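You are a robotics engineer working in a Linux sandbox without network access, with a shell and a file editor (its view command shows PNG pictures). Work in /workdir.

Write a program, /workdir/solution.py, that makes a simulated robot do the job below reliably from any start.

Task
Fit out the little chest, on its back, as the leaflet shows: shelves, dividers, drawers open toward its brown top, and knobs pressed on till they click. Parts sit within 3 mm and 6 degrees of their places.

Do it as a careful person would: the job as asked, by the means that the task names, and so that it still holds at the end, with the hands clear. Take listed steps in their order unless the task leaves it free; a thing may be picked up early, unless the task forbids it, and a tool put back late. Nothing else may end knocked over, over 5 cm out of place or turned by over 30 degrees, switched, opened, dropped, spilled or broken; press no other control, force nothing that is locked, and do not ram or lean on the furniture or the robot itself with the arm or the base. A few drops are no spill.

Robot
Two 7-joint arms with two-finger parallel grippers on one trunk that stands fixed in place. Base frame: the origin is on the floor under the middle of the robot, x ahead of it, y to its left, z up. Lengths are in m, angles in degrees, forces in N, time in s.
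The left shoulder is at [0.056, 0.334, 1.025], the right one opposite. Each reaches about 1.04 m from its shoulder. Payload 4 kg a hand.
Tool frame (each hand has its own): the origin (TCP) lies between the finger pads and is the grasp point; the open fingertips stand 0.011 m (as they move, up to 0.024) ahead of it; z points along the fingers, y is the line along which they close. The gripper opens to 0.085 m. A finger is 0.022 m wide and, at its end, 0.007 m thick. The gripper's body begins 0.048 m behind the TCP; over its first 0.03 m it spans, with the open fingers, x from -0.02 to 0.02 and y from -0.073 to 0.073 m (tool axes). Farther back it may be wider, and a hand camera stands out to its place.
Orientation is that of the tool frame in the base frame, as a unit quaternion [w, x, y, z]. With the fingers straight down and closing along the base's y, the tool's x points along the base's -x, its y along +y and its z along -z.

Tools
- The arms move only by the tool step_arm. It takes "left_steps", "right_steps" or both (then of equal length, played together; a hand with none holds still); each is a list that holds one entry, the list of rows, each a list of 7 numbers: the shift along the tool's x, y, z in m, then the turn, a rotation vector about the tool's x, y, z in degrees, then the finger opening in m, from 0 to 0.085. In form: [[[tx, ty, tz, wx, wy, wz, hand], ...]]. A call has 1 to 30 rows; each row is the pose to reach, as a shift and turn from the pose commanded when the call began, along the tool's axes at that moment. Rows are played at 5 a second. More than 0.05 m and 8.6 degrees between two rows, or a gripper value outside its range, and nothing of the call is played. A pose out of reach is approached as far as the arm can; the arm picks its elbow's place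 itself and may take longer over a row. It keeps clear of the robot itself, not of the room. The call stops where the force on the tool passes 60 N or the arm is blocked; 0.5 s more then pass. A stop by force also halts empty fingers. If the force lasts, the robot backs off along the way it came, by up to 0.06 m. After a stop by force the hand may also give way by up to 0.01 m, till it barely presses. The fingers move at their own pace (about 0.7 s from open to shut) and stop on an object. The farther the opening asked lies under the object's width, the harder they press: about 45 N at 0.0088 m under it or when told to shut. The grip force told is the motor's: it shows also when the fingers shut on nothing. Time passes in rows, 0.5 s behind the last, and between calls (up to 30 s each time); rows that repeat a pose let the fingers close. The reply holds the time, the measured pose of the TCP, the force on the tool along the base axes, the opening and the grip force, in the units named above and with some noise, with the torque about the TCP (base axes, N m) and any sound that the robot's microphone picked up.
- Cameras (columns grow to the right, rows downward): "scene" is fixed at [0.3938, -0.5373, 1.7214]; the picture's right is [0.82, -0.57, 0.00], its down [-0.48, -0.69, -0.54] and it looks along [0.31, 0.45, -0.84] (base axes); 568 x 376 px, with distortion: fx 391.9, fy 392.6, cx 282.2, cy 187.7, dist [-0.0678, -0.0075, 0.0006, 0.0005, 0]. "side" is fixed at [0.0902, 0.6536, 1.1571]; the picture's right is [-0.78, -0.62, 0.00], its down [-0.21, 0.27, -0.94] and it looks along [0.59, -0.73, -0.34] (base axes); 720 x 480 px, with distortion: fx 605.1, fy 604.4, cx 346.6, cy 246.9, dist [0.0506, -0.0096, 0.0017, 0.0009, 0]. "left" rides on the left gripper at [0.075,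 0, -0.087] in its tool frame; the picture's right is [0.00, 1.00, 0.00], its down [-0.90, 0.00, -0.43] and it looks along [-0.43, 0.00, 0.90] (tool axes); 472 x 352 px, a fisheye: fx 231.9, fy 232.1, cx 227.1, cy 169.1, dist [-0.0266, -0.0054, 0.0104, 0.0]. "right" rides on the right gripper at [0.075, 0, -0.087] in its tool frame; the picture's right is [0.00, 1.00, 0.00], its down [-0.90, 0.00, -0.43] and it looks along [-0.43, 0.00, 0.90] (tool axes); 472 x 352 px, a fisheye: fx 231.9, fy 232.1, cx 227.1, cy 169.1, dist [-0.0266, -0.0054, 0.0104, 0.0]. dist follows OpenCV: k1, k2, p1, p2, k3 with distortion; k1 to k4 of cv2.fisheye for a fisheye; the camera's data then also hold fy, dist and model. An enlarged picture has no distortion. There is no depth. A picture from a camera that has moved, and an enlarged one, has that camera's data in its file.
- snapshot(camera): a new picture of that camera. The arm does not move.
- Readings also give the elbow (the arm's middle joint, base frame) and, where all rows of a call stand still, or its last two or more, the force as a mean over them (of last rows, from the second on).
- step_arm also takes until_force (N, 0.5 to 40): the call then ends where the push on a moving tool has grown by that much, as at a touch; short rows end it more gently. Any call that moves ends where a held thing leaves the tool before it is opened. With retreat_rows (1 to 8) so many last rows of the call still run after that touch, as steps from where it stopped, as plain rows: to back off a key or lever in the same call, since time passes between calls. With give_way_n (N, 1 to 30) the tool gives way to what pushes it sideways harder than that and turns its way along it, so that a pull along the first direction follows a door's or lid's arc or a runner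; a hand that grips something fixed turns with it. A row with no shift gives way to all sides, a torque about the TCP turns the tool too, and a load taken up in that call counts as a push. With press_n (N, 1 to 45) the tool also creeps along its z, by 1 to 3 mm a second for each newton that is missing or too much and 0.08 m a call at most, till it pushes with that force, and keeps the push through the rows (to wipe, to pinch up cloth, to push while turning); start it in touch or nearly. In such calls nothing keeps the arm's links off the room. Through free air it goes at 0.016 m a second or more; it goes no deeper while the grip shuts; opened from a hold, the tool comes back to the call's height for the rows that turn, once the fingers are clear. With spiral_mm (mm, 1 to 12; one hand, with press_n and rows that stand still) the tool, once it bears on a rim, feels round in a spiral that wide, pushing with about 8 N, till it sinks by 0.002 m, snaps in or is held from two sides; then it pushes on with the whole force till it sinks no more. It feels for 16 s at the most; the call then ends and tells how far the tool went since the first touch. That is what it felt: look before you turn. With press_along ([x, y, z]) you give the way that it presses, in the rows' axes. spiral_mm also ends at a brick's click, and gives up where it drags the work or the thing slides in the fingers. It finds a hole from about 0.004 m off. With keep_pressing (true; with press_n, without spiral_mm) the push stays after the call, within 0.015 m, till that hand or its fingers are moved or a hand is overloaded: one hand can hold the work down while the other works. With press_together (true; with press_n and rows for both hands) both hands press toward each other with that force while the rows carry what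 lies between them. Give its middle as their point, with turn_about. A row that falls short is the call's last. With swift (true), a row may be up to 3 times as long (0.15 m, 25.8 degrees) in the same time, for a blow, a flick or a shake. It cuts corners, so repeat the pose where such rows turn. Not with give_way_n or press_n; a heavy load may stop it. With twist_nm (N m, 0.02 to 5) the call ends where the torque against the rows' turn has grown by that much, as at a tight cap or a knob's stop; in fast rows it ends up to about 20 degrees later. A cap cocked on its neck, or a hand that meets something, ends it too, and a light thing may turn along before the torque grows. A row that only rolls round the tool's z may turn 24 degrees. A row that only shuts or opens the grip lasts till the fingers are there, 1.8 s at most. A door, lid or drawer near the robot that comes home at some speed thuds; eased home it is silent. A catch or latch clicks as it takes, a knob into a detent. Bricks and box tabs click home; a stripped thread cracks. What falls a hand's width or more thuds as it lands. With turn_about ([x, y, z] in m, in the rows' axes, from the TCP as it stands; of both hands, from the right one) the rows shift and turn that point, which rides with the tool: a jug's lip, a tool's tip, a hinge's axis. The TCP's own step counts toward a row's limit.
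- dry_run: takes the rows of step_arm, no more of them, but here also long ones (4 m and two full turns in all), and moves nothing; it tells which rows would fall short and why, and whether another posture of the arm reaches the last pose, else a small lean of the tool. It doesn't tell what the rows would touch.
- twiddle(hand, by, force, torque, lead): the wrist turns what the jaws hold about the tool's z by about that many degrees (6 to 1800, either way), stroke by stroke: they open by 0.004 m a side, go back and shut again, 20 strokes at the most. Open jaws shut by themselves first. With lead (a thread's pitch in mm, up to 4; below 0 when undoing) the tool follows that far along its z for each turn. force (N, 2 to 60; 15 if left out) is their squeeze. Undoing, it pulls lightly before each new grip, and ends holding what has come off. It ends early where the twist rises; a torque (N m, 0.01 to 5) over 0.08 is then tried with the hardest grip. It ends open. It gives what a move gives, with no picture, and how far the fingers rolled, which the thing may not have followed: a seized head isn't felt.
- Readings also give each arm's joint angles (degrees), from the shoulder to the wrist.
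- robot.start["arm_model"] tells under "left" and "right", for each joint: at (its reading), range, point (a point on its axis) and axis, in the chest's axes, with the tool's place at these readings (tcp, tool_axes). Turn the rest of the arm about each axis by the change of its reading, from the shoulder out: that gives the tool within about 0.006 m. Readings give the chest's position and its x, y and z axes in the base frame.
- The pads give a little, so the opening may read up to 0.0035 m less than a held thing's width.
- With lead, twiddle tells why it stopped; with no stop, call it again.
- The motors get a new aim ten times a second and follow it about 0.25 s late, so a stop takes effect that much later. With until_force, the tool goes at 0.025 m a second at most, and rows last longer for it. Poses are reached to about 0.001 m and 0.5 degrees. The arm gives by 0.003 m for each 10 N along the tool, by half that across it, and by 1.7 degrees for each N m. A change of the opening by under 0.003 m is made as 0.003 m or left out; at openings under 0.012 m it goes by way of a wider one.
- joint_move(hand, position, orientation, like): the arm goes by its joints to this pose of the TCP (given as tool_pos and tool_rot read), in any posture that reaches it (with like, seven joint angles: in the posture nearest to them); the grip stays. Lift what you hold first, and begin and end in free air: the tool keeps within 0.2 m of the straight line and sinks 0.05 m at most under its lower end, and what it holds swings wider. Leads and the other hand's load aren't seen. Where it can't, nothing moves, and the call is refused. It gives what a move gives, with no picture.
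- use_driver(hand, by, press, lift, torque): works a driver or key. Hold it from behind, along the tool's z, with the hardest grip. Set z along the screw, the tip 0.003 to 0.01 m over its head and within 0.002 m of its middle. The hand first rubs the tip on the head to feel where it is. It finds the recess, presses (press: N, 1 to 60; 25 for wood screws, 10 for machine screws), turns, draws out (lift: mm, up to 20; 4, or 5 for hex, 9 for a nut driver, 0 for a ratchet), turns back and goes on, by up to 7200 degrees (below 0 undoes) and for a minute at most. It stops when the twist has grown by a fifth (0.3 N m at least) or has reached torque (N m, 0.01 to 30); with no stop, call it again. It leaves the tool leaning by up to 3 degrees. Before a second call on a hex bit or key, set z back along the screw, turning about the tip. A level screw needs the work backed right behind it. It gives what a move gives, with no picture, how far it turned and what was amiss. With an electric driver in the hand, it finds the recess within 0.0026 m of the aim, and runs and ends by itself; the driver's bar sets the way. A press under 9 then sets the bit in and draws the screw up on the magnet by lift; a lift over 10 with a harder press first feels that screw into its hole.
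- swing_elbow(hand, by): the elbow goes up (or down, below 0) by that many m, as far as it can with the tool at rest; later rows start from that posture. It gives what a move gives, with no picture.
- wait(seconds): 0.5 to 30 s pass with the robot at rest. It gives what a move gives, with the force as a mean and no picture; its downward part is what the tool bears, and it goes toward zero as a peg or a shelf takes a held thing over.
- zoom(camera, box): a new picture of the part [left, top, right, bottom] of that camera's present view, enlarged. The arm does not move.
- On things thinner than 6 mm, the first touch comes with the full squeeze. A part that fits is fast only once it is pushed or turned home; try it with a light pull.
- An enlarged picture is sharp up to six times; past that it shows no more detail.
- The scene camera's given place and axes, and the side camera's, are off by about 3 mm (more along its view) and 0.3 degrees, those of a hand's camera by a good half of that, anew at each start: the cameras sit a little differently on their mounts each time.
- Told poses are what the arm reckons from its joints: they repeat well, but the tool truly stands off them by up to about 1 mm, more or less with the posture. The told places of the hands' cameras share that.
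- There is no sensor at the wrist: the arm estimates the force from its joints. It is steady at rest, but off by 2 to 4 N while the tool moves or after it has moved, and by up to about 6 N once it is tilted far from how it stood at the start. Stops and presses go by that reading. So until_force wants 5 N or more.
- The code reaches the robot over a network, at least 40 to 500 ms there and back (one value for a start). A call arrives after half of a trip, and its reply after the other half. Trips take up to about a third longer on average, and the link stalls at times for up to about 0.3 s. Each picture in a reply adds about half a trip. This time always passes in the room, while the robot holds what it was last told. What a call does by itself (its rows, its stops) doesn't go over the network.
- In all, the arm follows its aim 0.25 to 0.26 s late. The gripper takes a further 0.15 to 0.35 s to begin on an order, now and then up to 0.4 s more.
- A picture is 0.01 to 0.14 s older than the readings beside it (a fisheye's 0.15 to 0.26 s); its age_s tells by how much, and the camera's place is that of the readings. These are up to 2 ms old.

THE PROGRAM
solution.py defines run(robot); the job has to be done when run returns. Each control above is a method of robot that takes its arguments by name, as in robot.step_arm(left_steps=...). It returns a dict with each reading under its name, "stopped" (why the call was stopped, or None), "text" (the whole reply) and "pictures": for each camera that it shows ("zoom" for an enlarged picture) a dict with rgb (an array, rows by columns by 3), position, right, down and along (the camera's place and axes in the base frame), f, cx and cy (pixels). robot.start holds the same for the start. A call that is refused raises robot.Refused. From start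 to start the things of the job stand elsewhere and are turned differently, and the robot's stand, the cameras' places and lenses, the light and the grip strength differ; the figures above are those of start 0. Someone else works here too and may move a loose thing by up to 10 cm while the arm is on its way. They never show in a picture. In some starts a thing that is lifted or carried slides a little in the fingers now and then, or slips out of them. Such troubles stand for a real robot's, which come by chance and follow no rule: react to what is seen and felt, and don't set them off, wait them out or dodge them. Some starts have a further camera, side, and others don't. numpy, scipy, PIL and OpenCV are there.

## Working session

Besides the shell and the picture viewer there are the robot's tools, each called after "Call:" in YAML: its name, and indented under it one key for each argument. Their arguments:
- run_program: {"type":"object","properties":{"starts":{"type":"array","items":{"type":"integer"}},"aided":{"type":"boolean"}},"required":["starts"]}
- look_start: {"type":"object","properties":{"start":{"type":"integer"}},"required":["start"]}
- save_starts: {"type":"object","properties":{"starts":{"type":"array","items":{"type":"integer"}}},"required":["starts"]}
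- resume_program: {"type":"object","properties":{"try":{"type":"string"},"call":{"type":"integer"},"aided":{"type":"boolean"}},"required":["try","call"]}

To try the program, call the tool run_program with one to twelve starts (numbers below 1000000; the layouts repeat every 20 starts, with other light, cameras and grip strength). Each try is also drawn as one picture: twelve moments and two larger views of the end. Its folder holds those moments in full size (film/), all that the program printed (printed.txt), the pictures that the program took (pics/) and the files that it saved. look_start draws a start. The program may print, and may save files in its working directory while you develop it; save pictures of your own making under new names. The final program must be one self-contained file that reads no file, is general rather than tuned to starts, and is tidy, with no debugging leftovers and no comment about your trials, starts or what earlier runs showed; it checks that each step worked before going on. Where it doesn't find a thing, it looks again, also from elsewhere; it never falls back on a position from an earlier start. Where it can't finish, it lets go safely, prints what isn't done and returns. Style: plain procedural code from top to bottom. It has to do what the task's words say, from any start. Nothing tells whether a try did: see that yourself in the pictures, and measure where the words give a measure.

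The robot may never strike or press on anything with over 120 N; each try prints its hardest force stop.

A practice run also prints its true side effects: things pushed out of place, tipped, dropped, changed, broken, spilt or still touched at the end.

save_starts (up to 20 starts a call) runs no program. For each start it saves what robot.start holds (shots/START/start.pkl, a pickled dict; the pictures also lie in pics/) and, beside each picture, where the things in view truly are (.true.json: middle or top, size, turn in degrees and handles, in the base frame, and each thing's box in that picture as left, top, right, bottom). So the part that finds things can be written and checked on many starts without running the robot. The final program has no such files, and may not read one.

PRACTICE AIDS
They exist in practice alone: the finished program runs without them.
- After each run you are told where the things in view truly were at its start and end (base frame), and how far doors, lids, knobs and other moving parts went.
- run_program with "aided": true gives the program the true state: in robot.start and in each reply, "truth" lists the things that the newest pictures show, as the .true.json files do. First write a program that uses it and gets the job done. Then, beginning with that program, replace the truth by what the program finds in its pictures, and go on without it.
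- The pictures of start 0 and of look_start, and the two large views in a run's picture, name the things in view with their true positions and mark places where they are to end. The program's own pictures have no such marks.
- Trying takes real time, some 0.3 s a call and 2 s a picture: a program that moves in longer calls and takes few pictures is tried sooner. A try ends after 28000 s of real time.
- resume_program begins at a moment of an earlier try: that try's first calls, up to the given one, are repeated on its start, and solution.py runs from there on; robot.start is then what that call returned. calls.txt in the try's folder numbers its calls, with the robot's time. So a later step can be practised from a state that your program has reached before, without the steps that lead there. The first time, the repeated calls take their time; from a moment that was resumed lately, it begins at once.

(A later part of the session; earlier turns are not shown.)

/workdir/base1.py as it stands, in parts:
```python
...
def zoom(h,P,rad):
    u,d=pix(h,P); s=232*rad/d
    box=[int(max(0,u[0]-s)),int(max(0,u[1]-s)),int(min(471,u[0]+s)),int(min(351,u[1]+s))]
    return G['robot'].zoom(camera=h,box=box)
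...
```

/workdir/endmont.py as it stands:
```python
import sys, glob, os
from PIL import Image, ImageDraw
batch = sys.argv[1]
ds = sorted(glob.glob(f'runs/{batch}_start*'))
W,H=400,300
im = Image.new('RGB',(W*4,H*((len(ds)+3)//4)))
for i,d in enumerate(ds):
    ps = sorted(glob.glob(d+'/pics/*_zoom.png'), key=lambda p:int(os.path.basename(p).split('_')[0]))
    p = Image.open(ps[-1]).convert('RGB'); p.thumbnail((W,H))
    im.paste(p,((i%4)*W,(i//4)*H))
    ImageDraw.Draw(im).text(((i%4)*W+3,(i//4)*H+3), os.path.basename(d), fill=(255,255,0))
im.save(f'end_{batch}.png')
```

Call:
run_program:
  starts: [4270,4271,4272,4273,4274,4275,4276,4277,4278,4279]

```text
start 4270: the program ran to its end; ended at 1055 s after 563 calls; force stops 0; side effects: none; picture: runs/029_start4270/film.png
truly, at the start (base frame, m): chest shelf middle [0.715, 0.295, 0.794], turned -90.0 degrees; chest shelf middle [0.765, 0.295, 0.794], turned -90.0 degrees; chest divider middle [0.64, 0.285, 0.797], turned -90.0 degrees; chest divider middle [0.64, 0.24, 0.797], turned -90.0 degrees; chest divider middle [0.64, 0.195, 0.797], turned -90.0 degrees; red little drawer middle [0.693, -0.426, 0.781], turned 37.0 degrees; yellow little drawer middle [0.524, 0.427, 0.803], turned 8.0 degrees; blue little drawer middle [0.672, -0.211, 0.803], turned -146.0 degrees; green little drawer middle [0.665, -0.3, 0.803], turned 0.0 degrees; pink little drawer middle [0.57, -0.135, 0.803], turned -90.0 degrees; purple little drawer middle [0.821, -0.165, 0.801], turned 19.0 degrees; drawer knob middle [0.51, -0.218, 0.778], turned -22.0 degrees; drawer knob middle [0.537, -0.363, 0.778], turned -1.0 degrees; drawer knob middle [0.496, 0.312, 0.778], turned 106.0 degrees; drawer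 knob middle [0.658, 0.437, 0.778], turned -171.0 degrees; drawer knob middle [0.475, 0.201, 0.778], turned 140.0 degrees
truly, at the end (base frame, m): chest shelf middle [0.606, 0.05, 0.806], turned -90.0 degrees; chest shelf middle [0.655, 0.05, 0.806], turned -90.0 degrees; chest divider middle [0.68, 0.022, 0.803], turned -90.0 degrees; chest divider middle [0.68, 0.078, 0.803], turned -90.0 degrees; chest divider middle [0.63, 0.05, 0.803], turned -90.0 degrees; red little drawer middle [0.679, 0.106, 0.815], turned -90.0 degrees; yellow little drawer middle [0.68, 0.05, 0.815], turned -90.0 degrees; blue little drawer middle [0.68, -0.006, 0.815], turned -90.0 degrees; green little drawer middle [0.631, 0.092, 0.815], turned -90.0 degrees; pink little drawer middle [0.631, 0.008, 0.815], turned -90.0 degrees; purple little drawer middle [0.581, 0.051, 0.815], turned -90.0 degrees; drawer knob middle [0.631, 0.008, 0.851], turned 71.0 degrees; drawer knob middle [0.581, 0.051, 0.851], turned 109.0 degrees; drawer knob middle [0.631, 0.092, 0.851], turned 162.0 degrees; drawer knob middle [0.68, -0.006, 0.851], turned -154.0 degrees; drawer knob middle [0.679, 0.106, 0.851], turned -147.0 degrees
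The chest is fitted out.

start 4271: the program ran to its end; ended at 924 s after 554 calls; force stops 0; side effects: none; picture: runs/029_start4271/film.png
truly, at the start (base frame, m): chest shelf middle [0.765, 0.295, 0.794], turned -90.0 degrees; chest shelf middle [0.815, 0.295, 0.794], turned -90.0 degrees; chest divider middle [0.69, 0.285, 0.797], turned -90.0 degrees; chest divider middle [0.69, 0.24, 0.797], turned -90.0 degrees; chest divider middle [0.69, 0.195, 0.797], turned -90.0 degrees; red little drawer middle [0.623, -0.389, 0.8], turned 103.0 degrees; yellow little drawer middle [0.538, 0.194, 0.803], turned -131.0 degrees; blue little drawer middle [0.715, -0.12, 0.803], turned 0.0 degrees; green little drawer middle [0.594, -0.266, 0.803], turned -114.0 degrees; pink little drawer middle [0.719, -0.207, 0.803], turned 100.0 degrees; purple little drawer middle [0.857, -0.142, 0.802], turned 156.0 degrees; drawer knob middle [0.791, -0.319, 0.778], turned -89.0 degrees; drawer knob middle [0.839, -0.303, 0.778], turned 53.0 degrees; drawer knob middle [0.621, 0.298, 0.778], turned -59.0 degrees; drawer knob middle [0.534, 0.421, 0.778], turned -15.0 degrees; drawer knob middle [0.72, 0.343, 0.778], turned 36.0 degrees
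truly, at the end (base frame, m): chest shelf middle [0.656, 0.05, 0.806], turned -90.0 degrees; chest shelf middle [0.704, 0.05, 0.806], turned -90.0 degrees; chest divider middle [0.73, 0.022, 0.803], turned -90.0 degrees; chest divider middle [0.729, 0.078, 0.803], turned -90.0 degrees; chest divider middle [0.68, 0.05, 0.803], turned -90.0 degrees; red little drawer middle [0.729, 0.106, 0.815], turned -90.0 degrees; yellow little drawer middle [0.729, 0.05, 0.815], turned -89.0 degrees; blue little drawer middle [0.729, -0.006, 0.815], turned -90.0 degrees; green little drawer middle [0.68, 0.092, 0.815], turned -90.0 degrees; pink little drawer middle [0.681, 0.009, 0.815], turned -90.0 degrees; purple little drawer middle [0.632, 0.049, 0.815], turned -90.0 degrees; drawer knob middle [0.632, 0.049, 0.851], turned 8.0 degrees; drawer knob middle [0.681, 0.009, 0.851], turned 146.0 degrees; drawer knob middle [0.729, 0.106, 0.851], turned -23.0 degrees; drawer knob middle [0.729, -0.006, 0.851], turned 59.0 degrees; drawer knob middle [0.729, 0.05, 0.851], turned 38.0 degrees
The chest is fitted out.

start 4272: the program ran to its end; ended at 1074 s after 572 calls; force stops 0; side effects: none; picture: runs/029_start4272/film.png
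truly, at the start (base frame, m): chest shelf middle [0.715, 0.245, 0.794], turned -90.0 degrees; chest shelf middle [0.765, 0.245, 0.794], turned -90.0 degrees; chest divider middle [0.64, 0.235, 0.797], turned -90.0 degrees; chest divider middle [0.64, 0.19, 0.797], turned -90.0 degrees; chest divider middle [0.64, 0.145, 0.797], turned -90.0 degrees; red little drawer middle [0.495, -0.264, 0.803], turned -155.0 degrees; yellow little drawer middle [0.593, 0.389, 0.803], turned 37.0 degrees; blue little drawer middle [0.483, -0.349, 0.803], turned -49.0 degrees; green little drawer middle [0.582, -0.392, 0.803], turned 44.0 degrees; pink little drawer middle [0.57, -0.185, 0.803], turned -90.0 degrees; purple little drawer middle [0.779, -0.197, 0.803], turned -64.0 degrees; drawer knob middle [0.699, -0.431, 0.769], turned 8.0 degrees; drawer knob middle [0.767, -0.339, 0.778], turned -176.0 degrees; drawer knob middle [0.486, 0.218, 0.778], turned -161.0 degrees; drawer knob middle [0.49, 0.363, 0.778], turned -40.0 degrees; drawer knob middle [0.591, 0.335, 0.778], turned 87.0 degrees
truly, at the end (base frame, m): chest shelf middle [0.606, 0.0, 0.806], turned -90.0 degrees; chest shelf middle [0.655, 0.0, 0.806], turned -90.0 degrees; chest divider middle [0.68, -0.027, 0.803], turned -90.0 degrees; chest divider middle [0.679, 0.029, 0.803], turned -90.0 degrees; chest divider middle [0.63, 0.001, 0.803], turned -90.0 degrees; red little drawer middle [0.68, 0.056, 0.815], turned -90.0 degrees; yellow little drawer middle [0.679, 0.001, 0.815], turned -90.0 degrees; blue little drawer middle [0.68, -0.055, 0.815], turned -90.0 degrees; green little drawer middle [0.631, 0.043, 0.815], turned -90.0 degrees; pink little drawer middle [0.631, -0.042, 0.815],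 turned -90.0 degrees; purple little drawer middle [0.581, 0.001, 0.815], turned -90.0 degrees; drawer knob middle [0.68, -0.055, 0.851], turned -126.0 degrees; drawer knob middle [0.581, 0.001, 0.851], turned -72.0 degrees; drawer knob middle [0.68, 0.056, 0.851], turned -89.0 degrees; drawer knob middle [0.631, -0.042, 0.851], turned -160.0 degrees; drawer knob middle [0.679, 0.001, 0.851], turned 178.0 degrees
The chest is fitted out.

start 4273: the program ran to its end; ended at 892 s after 552 calls; force stops 0; side effects: none; picture: runs/029_start4273/film.png
truly, at the start (base frame, m): chest shelf middle [0.665, 0.145, 0.794], turned -90.0 degrees; chest shelf middle [0.715, 0.145, 0.794], turned -90.0 degrees; chest divider middle [0.59, 0.135, 0.797], turned -90.0 degrees; chest divider middle [0.59, 0.09, 0.797], turned -90.0 degrees; chest divider middle [0.59, 0.045, 0.797], turned -90.0 degrees; red little drawer middle [0.474, -0.507, 0.803], turned 104.0 degrees; yellow little drawer middle [0.551, 0.195, 0.803], turned -96.0 degrees; blue little drawer middle [0.615, -0.27, 0.803], turned 0.0 degrees; green little drawer middle [0.632, -0.439, 0.803], turned -112.0 degrees; pink little drawer middle [0.52, -0.285, 0.803], turned -90.0 degrees; purple little drawer middle [0.79, -0.279, 0.8], turned -172.0 degrees; drawer knob middle [0.478, -0.435, 0.778], turned -134.0 degrees; drawer knob middle [0.54, -0.492, 0.778], turned 28.0 degrees; drawer knob middle [0.485, 0.032, 0.778], turned -81.0 degrees; drawer knob middle [0.543, 0.272, 0.778], turned -32.0 degrees; drawer knob middle [0.497, 0.281, 0.778], turned -91.0 degrees
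truly, at the end (base frame, m): chest shelf middle [0.556, -0.1, 0.806], turned -90.0 degrees; chest shelf middle [0.605, -0.1, 0.806], turned -90.0 degrees; chest divider middle [0.629, -0.128, 0.803], turned -90.0 degrees; chest divider middle [0.629, -0.072, 0.803], turned -90.0 degrees; chest divider middle [0.58, -0.1, 0.803], turned -90.0 degrees; red little drawer middle [0.629, -0.043, 0.815], turned -90.0 degrees; yellow little drawer middle [0.63, -0.1, 0.815], turned -90.0 degrees; blue little drawer middle [0.63, -0.156, 0.815], turned -90.0 degrees; green little drawer middle [0.581, -0.058, 0.815], turned -90.0 degrees; pink little drawer middle [0.581, -0.141, 0.815], turned -90.0 degrees; purple little drawer middle [0.532, -0.099, 0.815], turned -90.0 degrees; drawer knob middle [0.629, -0.043, 0.851], turned -163.0 degrees; drawer knob middle [0.63, -0.156, 0.851], turned -11.0 degrees; drawer knob middle [0.532, -0.099, 0.851], turned -141.0 degrees; drawer knob middle [0.63, -0.1, 0.851], turned -168.0 degrees; drawer knob middle [0.581, -0.141, 0.851], turned -1.0 degrees
The chest is fitted out.

start 4274: the program ran to its end; ended at 1241 s after 624 calls; force stops 0; side effects: none; picture: runs/029_start4274/film.png
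truly, at the start (base frame, m): chest shelf middle [0.715, 0.345, 0.794], turned -90.0 degrees; chest shelf middle [0.765, 0.345, 0.794], turned -90.0 degrees; chest divider middle [0.64, 0.335, 0.797], turned -90.0 degrees; chest divider middle [0.64, 0.29, 0.797], turned -90.0 degrees; chest divider middle [0.64, 0.245, 0.797], turned -90.0 degrees; red little drawer middle [0.518, -0.216, 0.803], turned 165.0 degrees; yellow little drawer middle [0.653, 0.482, 0.803], turned -87.0 degrees; blue little drawer middle [0.665, -0.07, 0.803], turned 0.0 degrees; green little drawer middle [0.599, -0.302, 0.803], turned -57.0 degrees; pink little drawer middle [0.57, -0.085, 0.803], turned -90.0 degrees; purple little drawer middle [0.841, -0.103, 0.794], turned 90.0 degrees; drawer knob middle [0.556, -0.378, 0.769], turned -111.0 degrees; drawer knob middle [0.737, -0.198, 0.778], turned -81.0 degrees; drawer knob middle [0.492, 0.287, 0.778], turned -40.0 degrees; drawer knob middle [0.633, 0.362, 0.778], turned 102.0 degrees; drawer knob middle [0.51, 0.489, 0.778], turned -60.0 degrees
truly, at the end (base frame, m): chest shelf middle [0.606, 0.1, 0.806], turned 90.0 degrees; chest shelf middle [0.655, 0.1, 0.806], turned 90.0 degrees; chest divider middle [0.679, 0.072, 0.803], turned -90.0 degrees; chest divider middle [0.631, 0.1, 0.803], turned -90.0 degrees; chest divider middle [0.68, 0.128, 0.803], turned -90.0 degrees; red little drawer middle [0.68, 0.156, 0.815], turned -90.0 degrees; yellow little drawer middle [0.68, 0.1, 0.815], turned -90.0 degrees; blue little drawer middle [0.68, 0.044, 0.815], turned -90.0 degrees; green little drawer middle [0.63, 0.142, 0.815], turned -90.0 degrees; pink little drawer middle [0.631, 0.059, 0.815], turned -90.0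 degrees; purple little drawer middle [0.582, 0.099, 0.815], turned -90.0 degrees; drawer knob middle [0.582, 0.099, 0.851], turned -7.0 degrees; drawer knob middle [0.631, 0.059, 0.851], turned 10.0 degrees; drawer knob middle [0.68, 0.1, 0.851], turned 7.0 degrees; drawer knob middle [0.68, 0.044, 0.851], turned 57.0 degrees; drawer knob middle [0.63, 0.142, 0.851], turned -12.0 degrees
The chest is fitted out.

start 4275: the program ran to its end; ended at 988 s after 528 calls; force stops 0; side effects: none; picture: runs/029_start4275/film.png
truly, at the start (base frame, m): chest shelf middle [0.715, 0.195, 0.794], turned -90.0 degrees; chest shelf middle [0.765, 0.195, 0.794], turned -90.0 degrees; chest divider middle [0.64, 0.185, 0.797], turned -90.0 degrees; chest divider middle [0.64, 0.14, 0.797], turned -90.0 degrees; chest divider middle [0.64, 0.095, 0.797], turned -90.0 degrees; red little drawer middle [0.756, -0.427, 0.803], turned 51.0 degrees; yellow little drawer middle [0.658, 0.332, 0.803], turned 0.0 degrees; blue little drawer middle [0.665, -0.22, 0.803], turned 0.0 degrees; green little drawer middle [0.632, -0.336, 0.803], turned -166.0 degrees; pink little drawer middle [0.57, -0.235, 0.803], turned -90.0 degrees; purple little drawer middle [0.853, -0.25, 0.799], turned -139.0 degrees; drawer knob middle [0.512, -0.409, 0.778], turned -109.0 degrees; drawer knob middle [0.563, -0.484, 0.769], turned -53.0 degrees; drawer knob middle [0.514, 0.211, 0.778], turned 166.0 degrees; drawer knob middle [0.684, 0.269, 0.778], turned -40.0 degrees; drawer knob middle [0.692, 0.085, 0.778], turned 118.0 degrees
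truly, at the end (base frame, m): chest shelf middle [0.606, -0.05, 0.806], turned -90.0 degrees; chest shelf middle [0.655, -0.05, 0.806], turned -90.0 degrees; chest divider middle [0.679, -0.078, 0.803], turned -90.0 degrees; chest divider middle [0.679, -0.022, 0.803], turned -90.0 degrees; chest divider middle [0.63, -0.05, 0.803], turned -90.0 degrees; red little drawer middle [0.68, 0.006, 0.815], turned -90.0 degrees; yellow little drawer middle [0.68, -0.049, 0.815], turned -90.0 degrees; blue little drawer middle [0.679, -0.105, 0.815], turned -90.0 degrees; green little drawer middle [0.631, -0.008, 0.815], turned -90.0 degrees; pink little drawer middle [0.63, -0.091, 0.815], turned -90.0 degrees; purple little drawer middle [0.582, -0.05, 0.815], turned -90.0 degrees; drawer knob middle [0.582, -0.05, 0.851], turned 6.0 degrees; drawer knob middle [0.679, -0.105, 0.851], turned -24.0 degrees; drawer knob middle [0.68, 0.006, 0.851], turned 46.0 degrees; drawer knob middle [0.68, -0.049, 0.851], turned -41.0 degrees; drawer knob middle [0.63, -0.091, 0.851], turned 139.0 degrees
The chest is fitted out.

start 4276: the program ran to its end; ended at 912 s after 568 calls; force stops 0; side effects: none; picture: runs/029_start4276/film.png
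truly, at the start (base frame, m): chest shelf middle [0.665, 0.145, 0.794], turned -90.0 degrees; chest shelf middle [0.715, 0.145, 0.794], turned -90.0 degrees; chest divider middle [0.59, 0.135, 0.797], turned -90.0 degrees; chest divider middle [0.59, 0.09, 0.797], turned -90.0 degrees; chest divider middle [0.59, 0.045, 0.797], turned -90.0 degrees; red little drawer middle [0.57, -0.585, 0.781], turned -14.0 degrees; yellow little drawer middle [0.496, 0.243, 0.803], turned -48.0 degrees; blue little drawer middle [0.615, -0.27, 0.803], turned 0.0 degrees; green little drawer middle [0.446, -0.498, 0.803], turned -28.0 degrees; pink little drawer middle [0.52, -0.285, 0.803], turned -90.0 degrees; purple little drawer middle [0.752, -0.353, 0.803], turned -118.0 degrees; drawer knob middle [0.661, -0.51, 0.778], turned 67.0 degrees; drawer knob middle [0.652, -0.383, 0.778], turned 11.0 degrees; drawer knob middle [0.423, 0.178, 0.778], turned -77.0 degrees; drawer knob middle [0.617, 0.211, 0.778], turned -133.0 degrees; drawer knob middle [0.438, 0.125, 0.778], turned 118.0 degrees
truly, at the end (base frame, m): chest shelf middle [0.556, -0.1, 0.806], turned -90.0 degrees; chest shelf middle [0.605, -0.1, 0.806], turned -90.0 degrees; chest divider middle [0.629, -0.128, 0.803], turned -90.0 degrees; chest divider middle [0.629, -0.072, 0.803], turned -90.0 degrees; chest divider middle [0.58, -0.1, 0.803], turned -90.0 degrees; red little drawer middle [0.629, -0.044, 0.815], turned -90.0 degrees; yellow little drawer middle [0.629, -0.1, 0.815], turned -91.0 degrees; blue little drawer middle [0.63, -0.156, 0.815], turned -90.0 degrees; green little drawer middle [0.581, -0.059, 0.815], turned -90.0 degrees; pink little drawer middle [0.581, -0.142, 0.815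], turned -90.0 degrees; purple little drawer middle [0.531, -0.101, 0.815], turned -90.0 degrees; drawer knob middle [0.629, -0.044, 0.851], turned 40.0 degrees; drawer knob middle [0.63, -0.156, 0.851], turned -50.0 degrees; drawer knob middle [0.581, -0.059, 0.851], turned -161.0 degrees; drawer knob middle [0.629, -0.1, 0.851], turned 151.0 degrees; drawer knob middle [0.531, -0.101, 0.851], turned 44.0 degrees
The chest is fitted out.

start 4277: the program ran to its end; ended at 910 s after 568 calls; force stops 0; side effects: none; picture: runs/029_start4277/film.png
truly, at the start (base frame, m): chest shelf middle [0.715, 0.145, 0.794], turned -90.0 degrees; chest shelf middle [0.765, 0.145, 0.794], turned -90.0 degrees; chest divider middle [0.64, 0.135, 0.797], turned -90.0 degrees; chest divider middle [0.64, 0.09, 0.797], turned -90.0 degrees; chest divider middle [0.64, 0.045, 0.797], turned -90.0 degrees; red little drawer middle [0.515, -0.378, 0.803], turned -175.0 degrees; yellow little drawer middle [0.563, 0.101, 0.803], turned 67.0 degrees; blue little drawer middle [0.665, -0.27, 0.803], turned 0.0 degrees; green little drawer middle [0.672, -0.5, 0.803], turned -30.0 degrees; pink little drawer middle [0.57, -0.285, 0.803], turned -90.0 degrees; purple little drawer middle [0.781, -0.322, 0.803], turned -99.0 degrees; drawer knob middle [0.661, -0.423, 0.778], turned 180.0 degrees; drawer knob middle [0.74, -0.432, 0.778], turned 38.0 degrees; drawer knob middle [0.525, 0.258, 0.778], turned 169.0 degrees; drawer knob middle [0.589, 0.248, 0.778], turned -61.0 degrees; drawer knob middle [0.515, 0.039, 0.778], turned 12.0 degrees
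truly, at the end (base frame, m): chest shelf middle [0.605, -0.1, 0.806], turned -90.0 degrees; chest shelf middle [0.655, -0.1, 0.806], turned -90.0 degrees; chest divider middle [0.679, -0.071, 0.803], turned -90.0 degrees; chest divider middle [0.63, -0.099, 0.803], turned -90.0 degrees; chest divider middle [0.679, -0.127, 0.803], turned -90.0 degrees; red little drawer middle [0.679, -0.043, 0.815], turned -90.0 degrees; yellow little drawer middle [0.68, -0.099, 0.815], turned -90.0 degrees; blue little drawer middle [0.68, -0.155, 0.815], turned -90.0 degrees; green little drawer middle [0.63, -0.058, 0.815], turned -90.0 degrees; pink little drawer middle [0.631, -0.141, 0.815], turned -90.0 degrees; purple little drawer middle [0.58, -0.099, 0.815], turned -90.0 degrees; drawer knob middle [0.68, -0.155, 0.851], turned 143.0 degrees; drawer knob middle [0.68, -0.099, 0.851], turned 11.0 degrees; drawer knob middle [0.679, -0.043, 0.851], turned 133.0 degrees; drawer knob middle [0.631, -0.141, 0.851], turned -77.0 degrees; drawer knob middle [0.58, -0.099, 0.851], turned -10.0 degrees
The chest is fitted out.

start 4278: the program ran to its end; ended at 1022 s after 554 calls; force stops 0; side effects: none; picture: runs/029_start4278/film.png
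truly, at the start (base frame, m): chest shelf middle [0.765, 0.245, 0.794], turned -90.0 degrees; chest shelf middle [0.815, 0.245, 0.794], turned -90.0 degrees; chest divider middle [0.69, 0.235, 0.797], turned -90.0 degrees; chest divider middle [0.69, 0.19, 0.797], turned -90.0 degrees; chest divider middle [0.69, 0.145, 0.797], turned -90.0 degrees; red little drawer middle [0.715, -0.26, 0.803], turned 90.0 degrees; yellow little drawer middle [0.57, 0.189, 0.803], turned -92.0 degrees; blue little drawer middle [0.535, -0.272, 0.803], turned 155.0 degrees; green little drawer middle [0.65, -0.443, 0.8], turned 125.0 degrees; pink little drawer middle [0.62, -0.185, 0.803], turned -90.0 degrees; purple little drawer middle [0.846, -0.253, 0.803], turned 149.0 degrees; drawer knob middle [0.798, -0.368, 0.778], turned 167.0 degrees; drawer knob middle [0.691, -0.327, 0.778], turned -107.0 degrees; drawer knob middle [0.622, 0.362, 0.778], turned 153.0 degrees; drawer knob middle [0.565, 0.344, 0.778], turned 66.0 degrees; drawer knob middle [0.523, 0.226, 0.778], turned 54.0 degrees
truly, at the end (base frame, m): chest shelf middle [0.656, -0.001, 0.806], turned -90.0 degrees; chest shelf middle [0.705, 0.0, 0.806], turned -90.0 degrees; chest divider middle [0.729, 0.028, 0.803], turned -90.0 degrees; chest divider middle [0.729, -0.028, 0.803], turned -89.0 degrees; chest divider middle [0.68, 0.0, 0.803], turned -90.0 degrees; red little drawer middle [0.73, 0.055, 0.815], turned -90.0 degrees; yellow little drawer middle [0.729, 0.001, 0.815], turned -90.0 degrees; blue little drawer middle [0.729, -0.056, 0.815], turned -89.0 degrees; green little drawer middle [0.68, 0.043, 0.815], turned -90.0 degrees; pink little drawer middle [0.68, -0.041, 0.815], turned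 -90.0 degrees; purple little drawer middle [0.632, 0.001, 0.815], turned -90.0 degrees; drawer knob middle [0.68, -0.041, 0.851], turned 121.0 degrees; drawer knob middle [0.632, 0.001, 0.851], turned -3.0 degrees; drawer knob middle [0.729, -0.056, 0.851], turned 80.0 degrees; drawer knob middle [0.73, 0.055, 0.851], turned 21.0 degrees; drawer knob middle [0.68, 0.043, 0.851], turned 126.0 degrees
The chest is fitted out.

start 4279: the program ran to its end; ended at 994 s after 546 calls; force stops 0; side effects: none; picture: runs/029_start4279/film.png
truly, at the start (base frame, m): chest shelf middle [0.765, 0.145, 0.794], turned -90.0 degrees; chest shelf middle [0.815, 0.145, 0.794], turned -90.0 degrees; chest divider middle [0.69, 0.135, 0.797], turned -90.0 degrees; chest divider middle [0.69, 0.09, 0.797], turned -90.0 degrees; chest divider middle [0.69, 0.045, 0.797], turned -90.0 degrees; red little drawer middle [0.553, -0.38, 0.803], turned 98.0 degrees; yellow little drawer middle [0.734, 0.292, 0.803], turned -145.0 degrees; blue little drawer middle [0.715, -0.27, 0.803], turned 0.0 degrees; green little drawer middle [0.569, -0.512, 0.803], turned -86.0 degrees; pink little drawer middle [0.62, -0.285, 0.803], turned -90.0 degrees; purple little drawer middle [0.869, -0.307, 0.801], turned 26.0 degrees; drawer knob middle [0.719, -0.508, 0.778], turned 0.0 degrees; drawer knob middle [0.669, -0.38, 0.778], turned -162.0 degrees; drawer knob middle [0.541, 0.148, 0.778], turned -168.0 degrees; drawer knob middle [0.537, 0.202, 0.778], turned 101.0 degrees; drawer knob middle [0.608, 0.269, 0.778], turned -41.0 degrees
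truly, at the end (base frame, m): chest shelf middle [0.655, -0.101, 0.806], turned -90.0 degrees; chest shelf middle [0.705, -0.1, 0.806], turned -90.0 degrees; chest divider middle [0.729, -0.071, 0.803], turned -90.0 degrees; chest divider middle [0.68, -0.1, 0.803], turned -90.0 degrees; chest divider middle [0.729, -0.127, 0.803], turned -90.0 degrees; red little drawer middle [0.729, -0.044, 0.815], turned -90.0 degrees; yellow little drawer middle [0.729, -0.099, 0.815], turned -90.0 degrees; blue little drawer middle [0.73, -0.155, 0.815], turned -90.0 degrees; green little drawer middle [0.681, -0.059, 0.815], turned -90.0 degrees; pink little drawer middle [0.68, -0.142, 0.815], turned -90.0 degrees; purple little drawer middle [0.631, -0.099, 0.815], turned -90.0 degrees; drawer knob middle [0.68, -0.142, 0.851], turned -45.0 degrees; drawer knob middle [0.631, -0.099, 0.851], turned -58.0 degrees; drawer knob middle [0.73, -0.155, 0.851], turned 103.0 degrees; drawer knob middle [0.729, -0.099, 0.851], turned 6.0 degrees; drawer knob middle [0.729, -0.044, 0.851], turned 20.0 degrees
The chest is fitted out.
```

```bash
cd /workdir; python3 endmont.py 029; cat > waits.py <<'EOF'
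import sys,glob,numpy as np
for r in sorted(sum((glob.glob(f'runs/{b}_*') for b in sys.argv[1:]),[])):
    L=[l.split() for l in open(r+'/calls.txt') if l[0].isdigit()]
    t=np.array([float(l[1]) for l in L]); k=[l[3] for l in L]
    z=np.percentile([t[i]-t[i-1] for i in range(1,len(L)) if k[i]=='zoom' and k[i-1]=='zoom'],20)
    print(r[-4:],'zoom %.1f'%z,[(int(L[i][0]),float(round(t[i]-t[i-1],1))) for i in range(1,len(L)) if k[i]=='wait'])
EOF
python3 waits.py 028 029; md5sum solution.py runs/029_start4279/solution.py; ls runs/028_start4260/pics | head -4
```

```text
4260 zoom 0.7 [(212, 1.9), (400, 1.9), (423, 1.9), (473, 1.9), (572, 1.9)]
4261 zoom 0.4 [(279, 1.7), (307, 1.7), (395, 1.7), (542, 1.2)]
4262 zoom 0.3 [(353, 1.2)]
4263 zoom 0.1 [(72, 1.0)]
4264 zoom 0.5 [(361, 1.3)]
4265 zoom 0.2 [(382, 1.1), (385, 1.2)]
4266 zoom 0.6 [(342, 1.4)]
4267 zoom 0.3 [(190, 1.2), (536, 1.2), (538, 1.2), (549, 1.2), (551, 1.2), (562, 1.2), (564, 1.2)]
4268 zoom 0.2 []
4269 zoom 0.2 [(248, 1.1), (251, 1.1)]
4270 zoom 0.5 [(70, 1.3), (383, 1.3)]
4271 zoom 0.2 [(373, 1.1), (378, 1.2), (538, 1.1)]
4272 zoom 0.4 [(364, 1.3)]
4273 zoom 0.2 [(382, 1.1)]
4274 zoom 0.5 [(75, 1.8), (332, 1.9), (336, 1.3), (422, 1.3), (424, 1.9)]
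4275 zoom 0.4 [(96, 1.3), (183, 1.3), (189, 1.8)]
4276 zoom 0.1 []
4277 zoom 0.1 [(101, 1.6), (131, 1.1), (375, 1.5), (400, 1.1), (404, 1.1)]
4278 zoom 0.3 [(129, 1.8)]
4279 zoom 0.4 [(476, 1.3)]
35c8bb9d49ba522d4d4bcc5cc0c72e06  solution.py
35c8bb9d49ba522d4d4bcc5cc0c72e06  runs/029_start4279/solution.py
000_left.json
000_left.png
000_right.json
000_right.png
```

View /workdir/end_029.png

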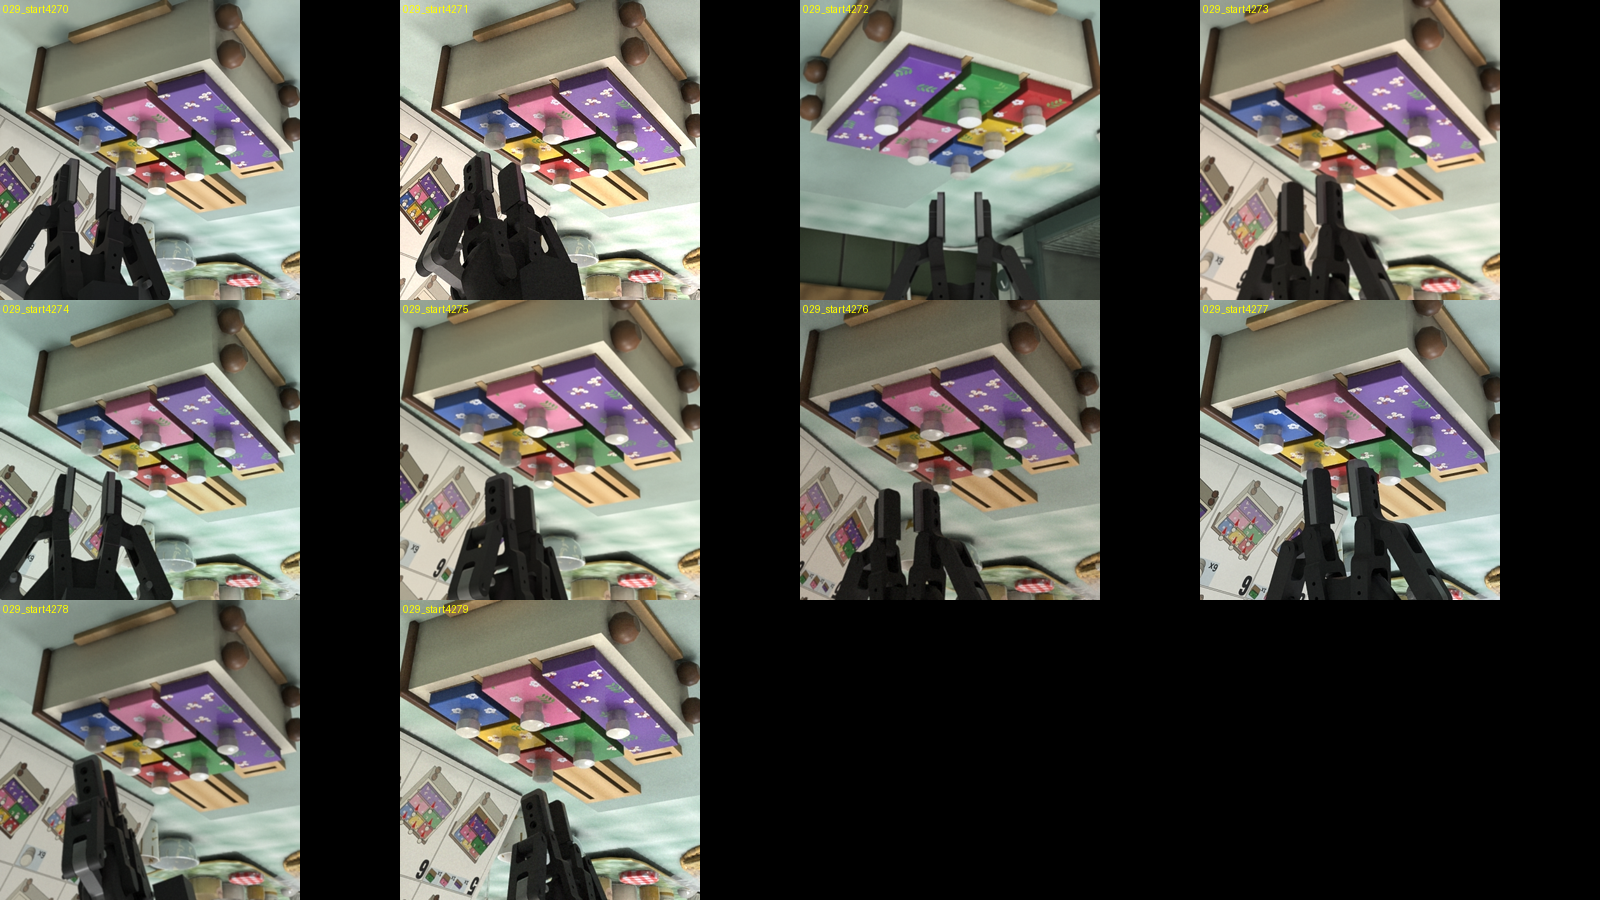

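```bash
cd /workdir && python3 - <<'EOF'
import glob,cv2,numpy as np
ev={'028_start4260':(212,400,423,473,572),'028_start4261':(279,307,395),'029_start4274':(75,332,424),'029_start4275':(189,),'029_start4277':(101,375),'029_start4278':(129,)}
ims=[]
for r,calls in ev.items():
    L=[l.split() for l in open(f'runs/{r}/calls.txt') if l[0].isdigit()]
    zs=[int(l[0]) for l in L if l[3]=='zoom']
    files=sorted(glob.glob(f'runs/{r}/pics/*zoom.png'),key=lambda f:int(f.split('/')[-1].split('_')[0]))
    for c in calls:
        k=next(i for i,z in enumerate(zs) if z>c)
        im=cv2.resize(cv2.imread(files[k+1]),(300,300)); cv2.putText(im,f'{r[-4:]} {c}',(4,18),0,.6,(0,0,255),2); ims.append(im)
cv2.imwrite('v/a.png',np.vstack([np.hstack(ims[i:i+5]) for i in (0,5,10)]))
EOF
ls src; md5sum solution.py solution_final_v16.py; grep -n "#" solution.py | grep -v "^[0-9]*:# ---" | cut -c1-130
```

```text
a_head.py
b_vision.py
c_find.py
d_plan.py
e_work.py
z_debug.py
35c8bb9d49ba522d4d4bcc5cc0c72e06  solution.py
35c8bb9d49ba522d4d4bcc5cc0c72e06  solution_final_v16.py
19:# The arms and hands.
24:# The chest (half sizes) and the surfaces under it, from its rim.
31:# The parts, and the leaflet's steps: kind, colour, size, place in the chest.
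547:# Middle hue, spread of hue, least and most saturation.
973:# The ways in which parts may rest.
979:# The middles of the patches that cover the bench, from the chest.
```

View /workdir/v/a.png

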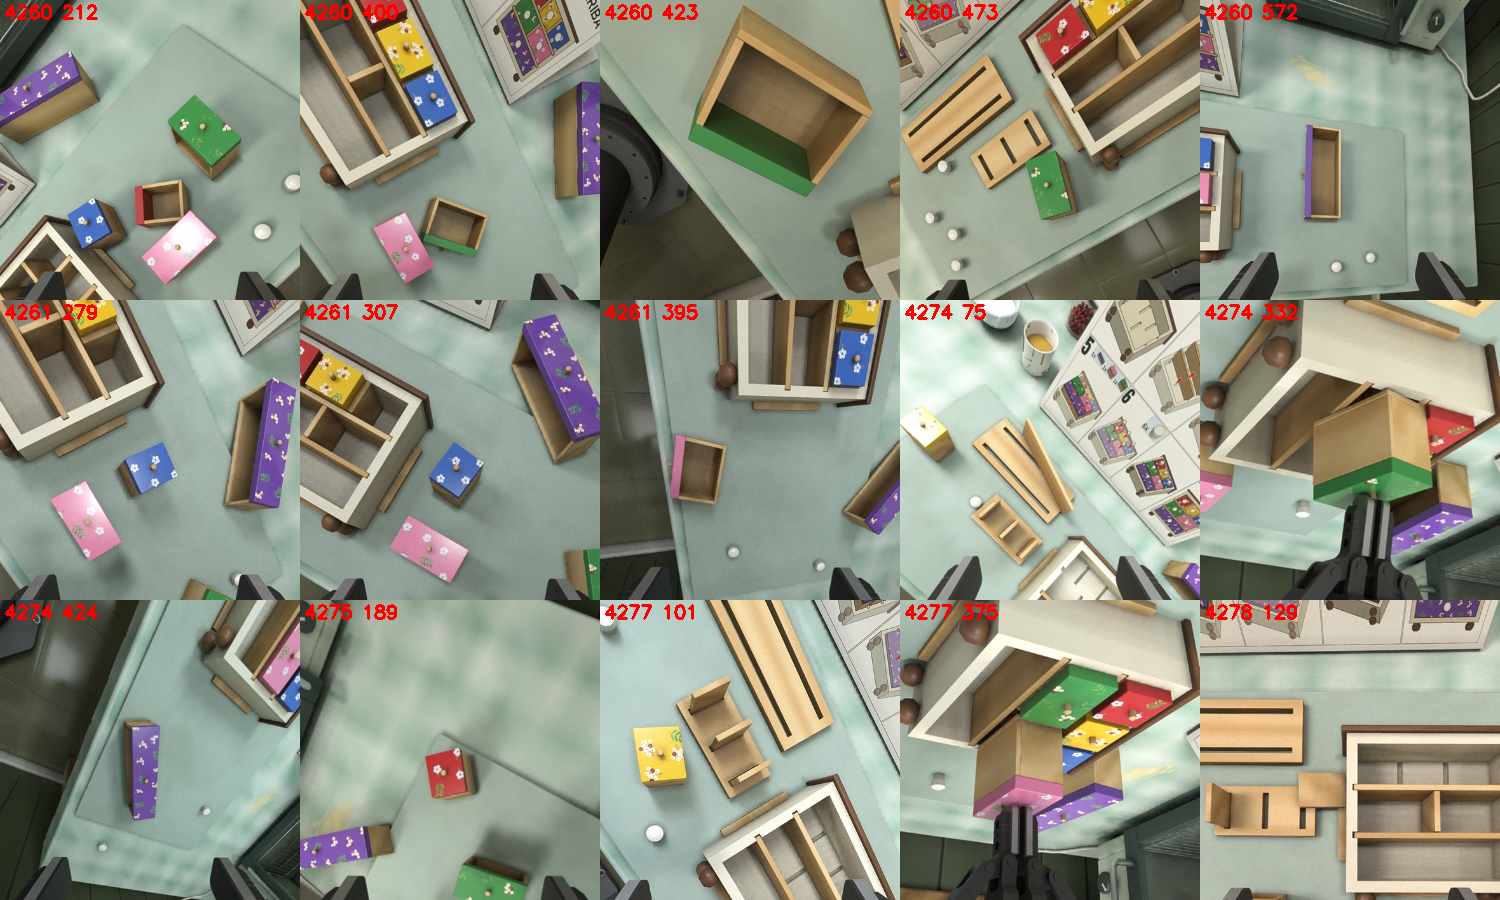

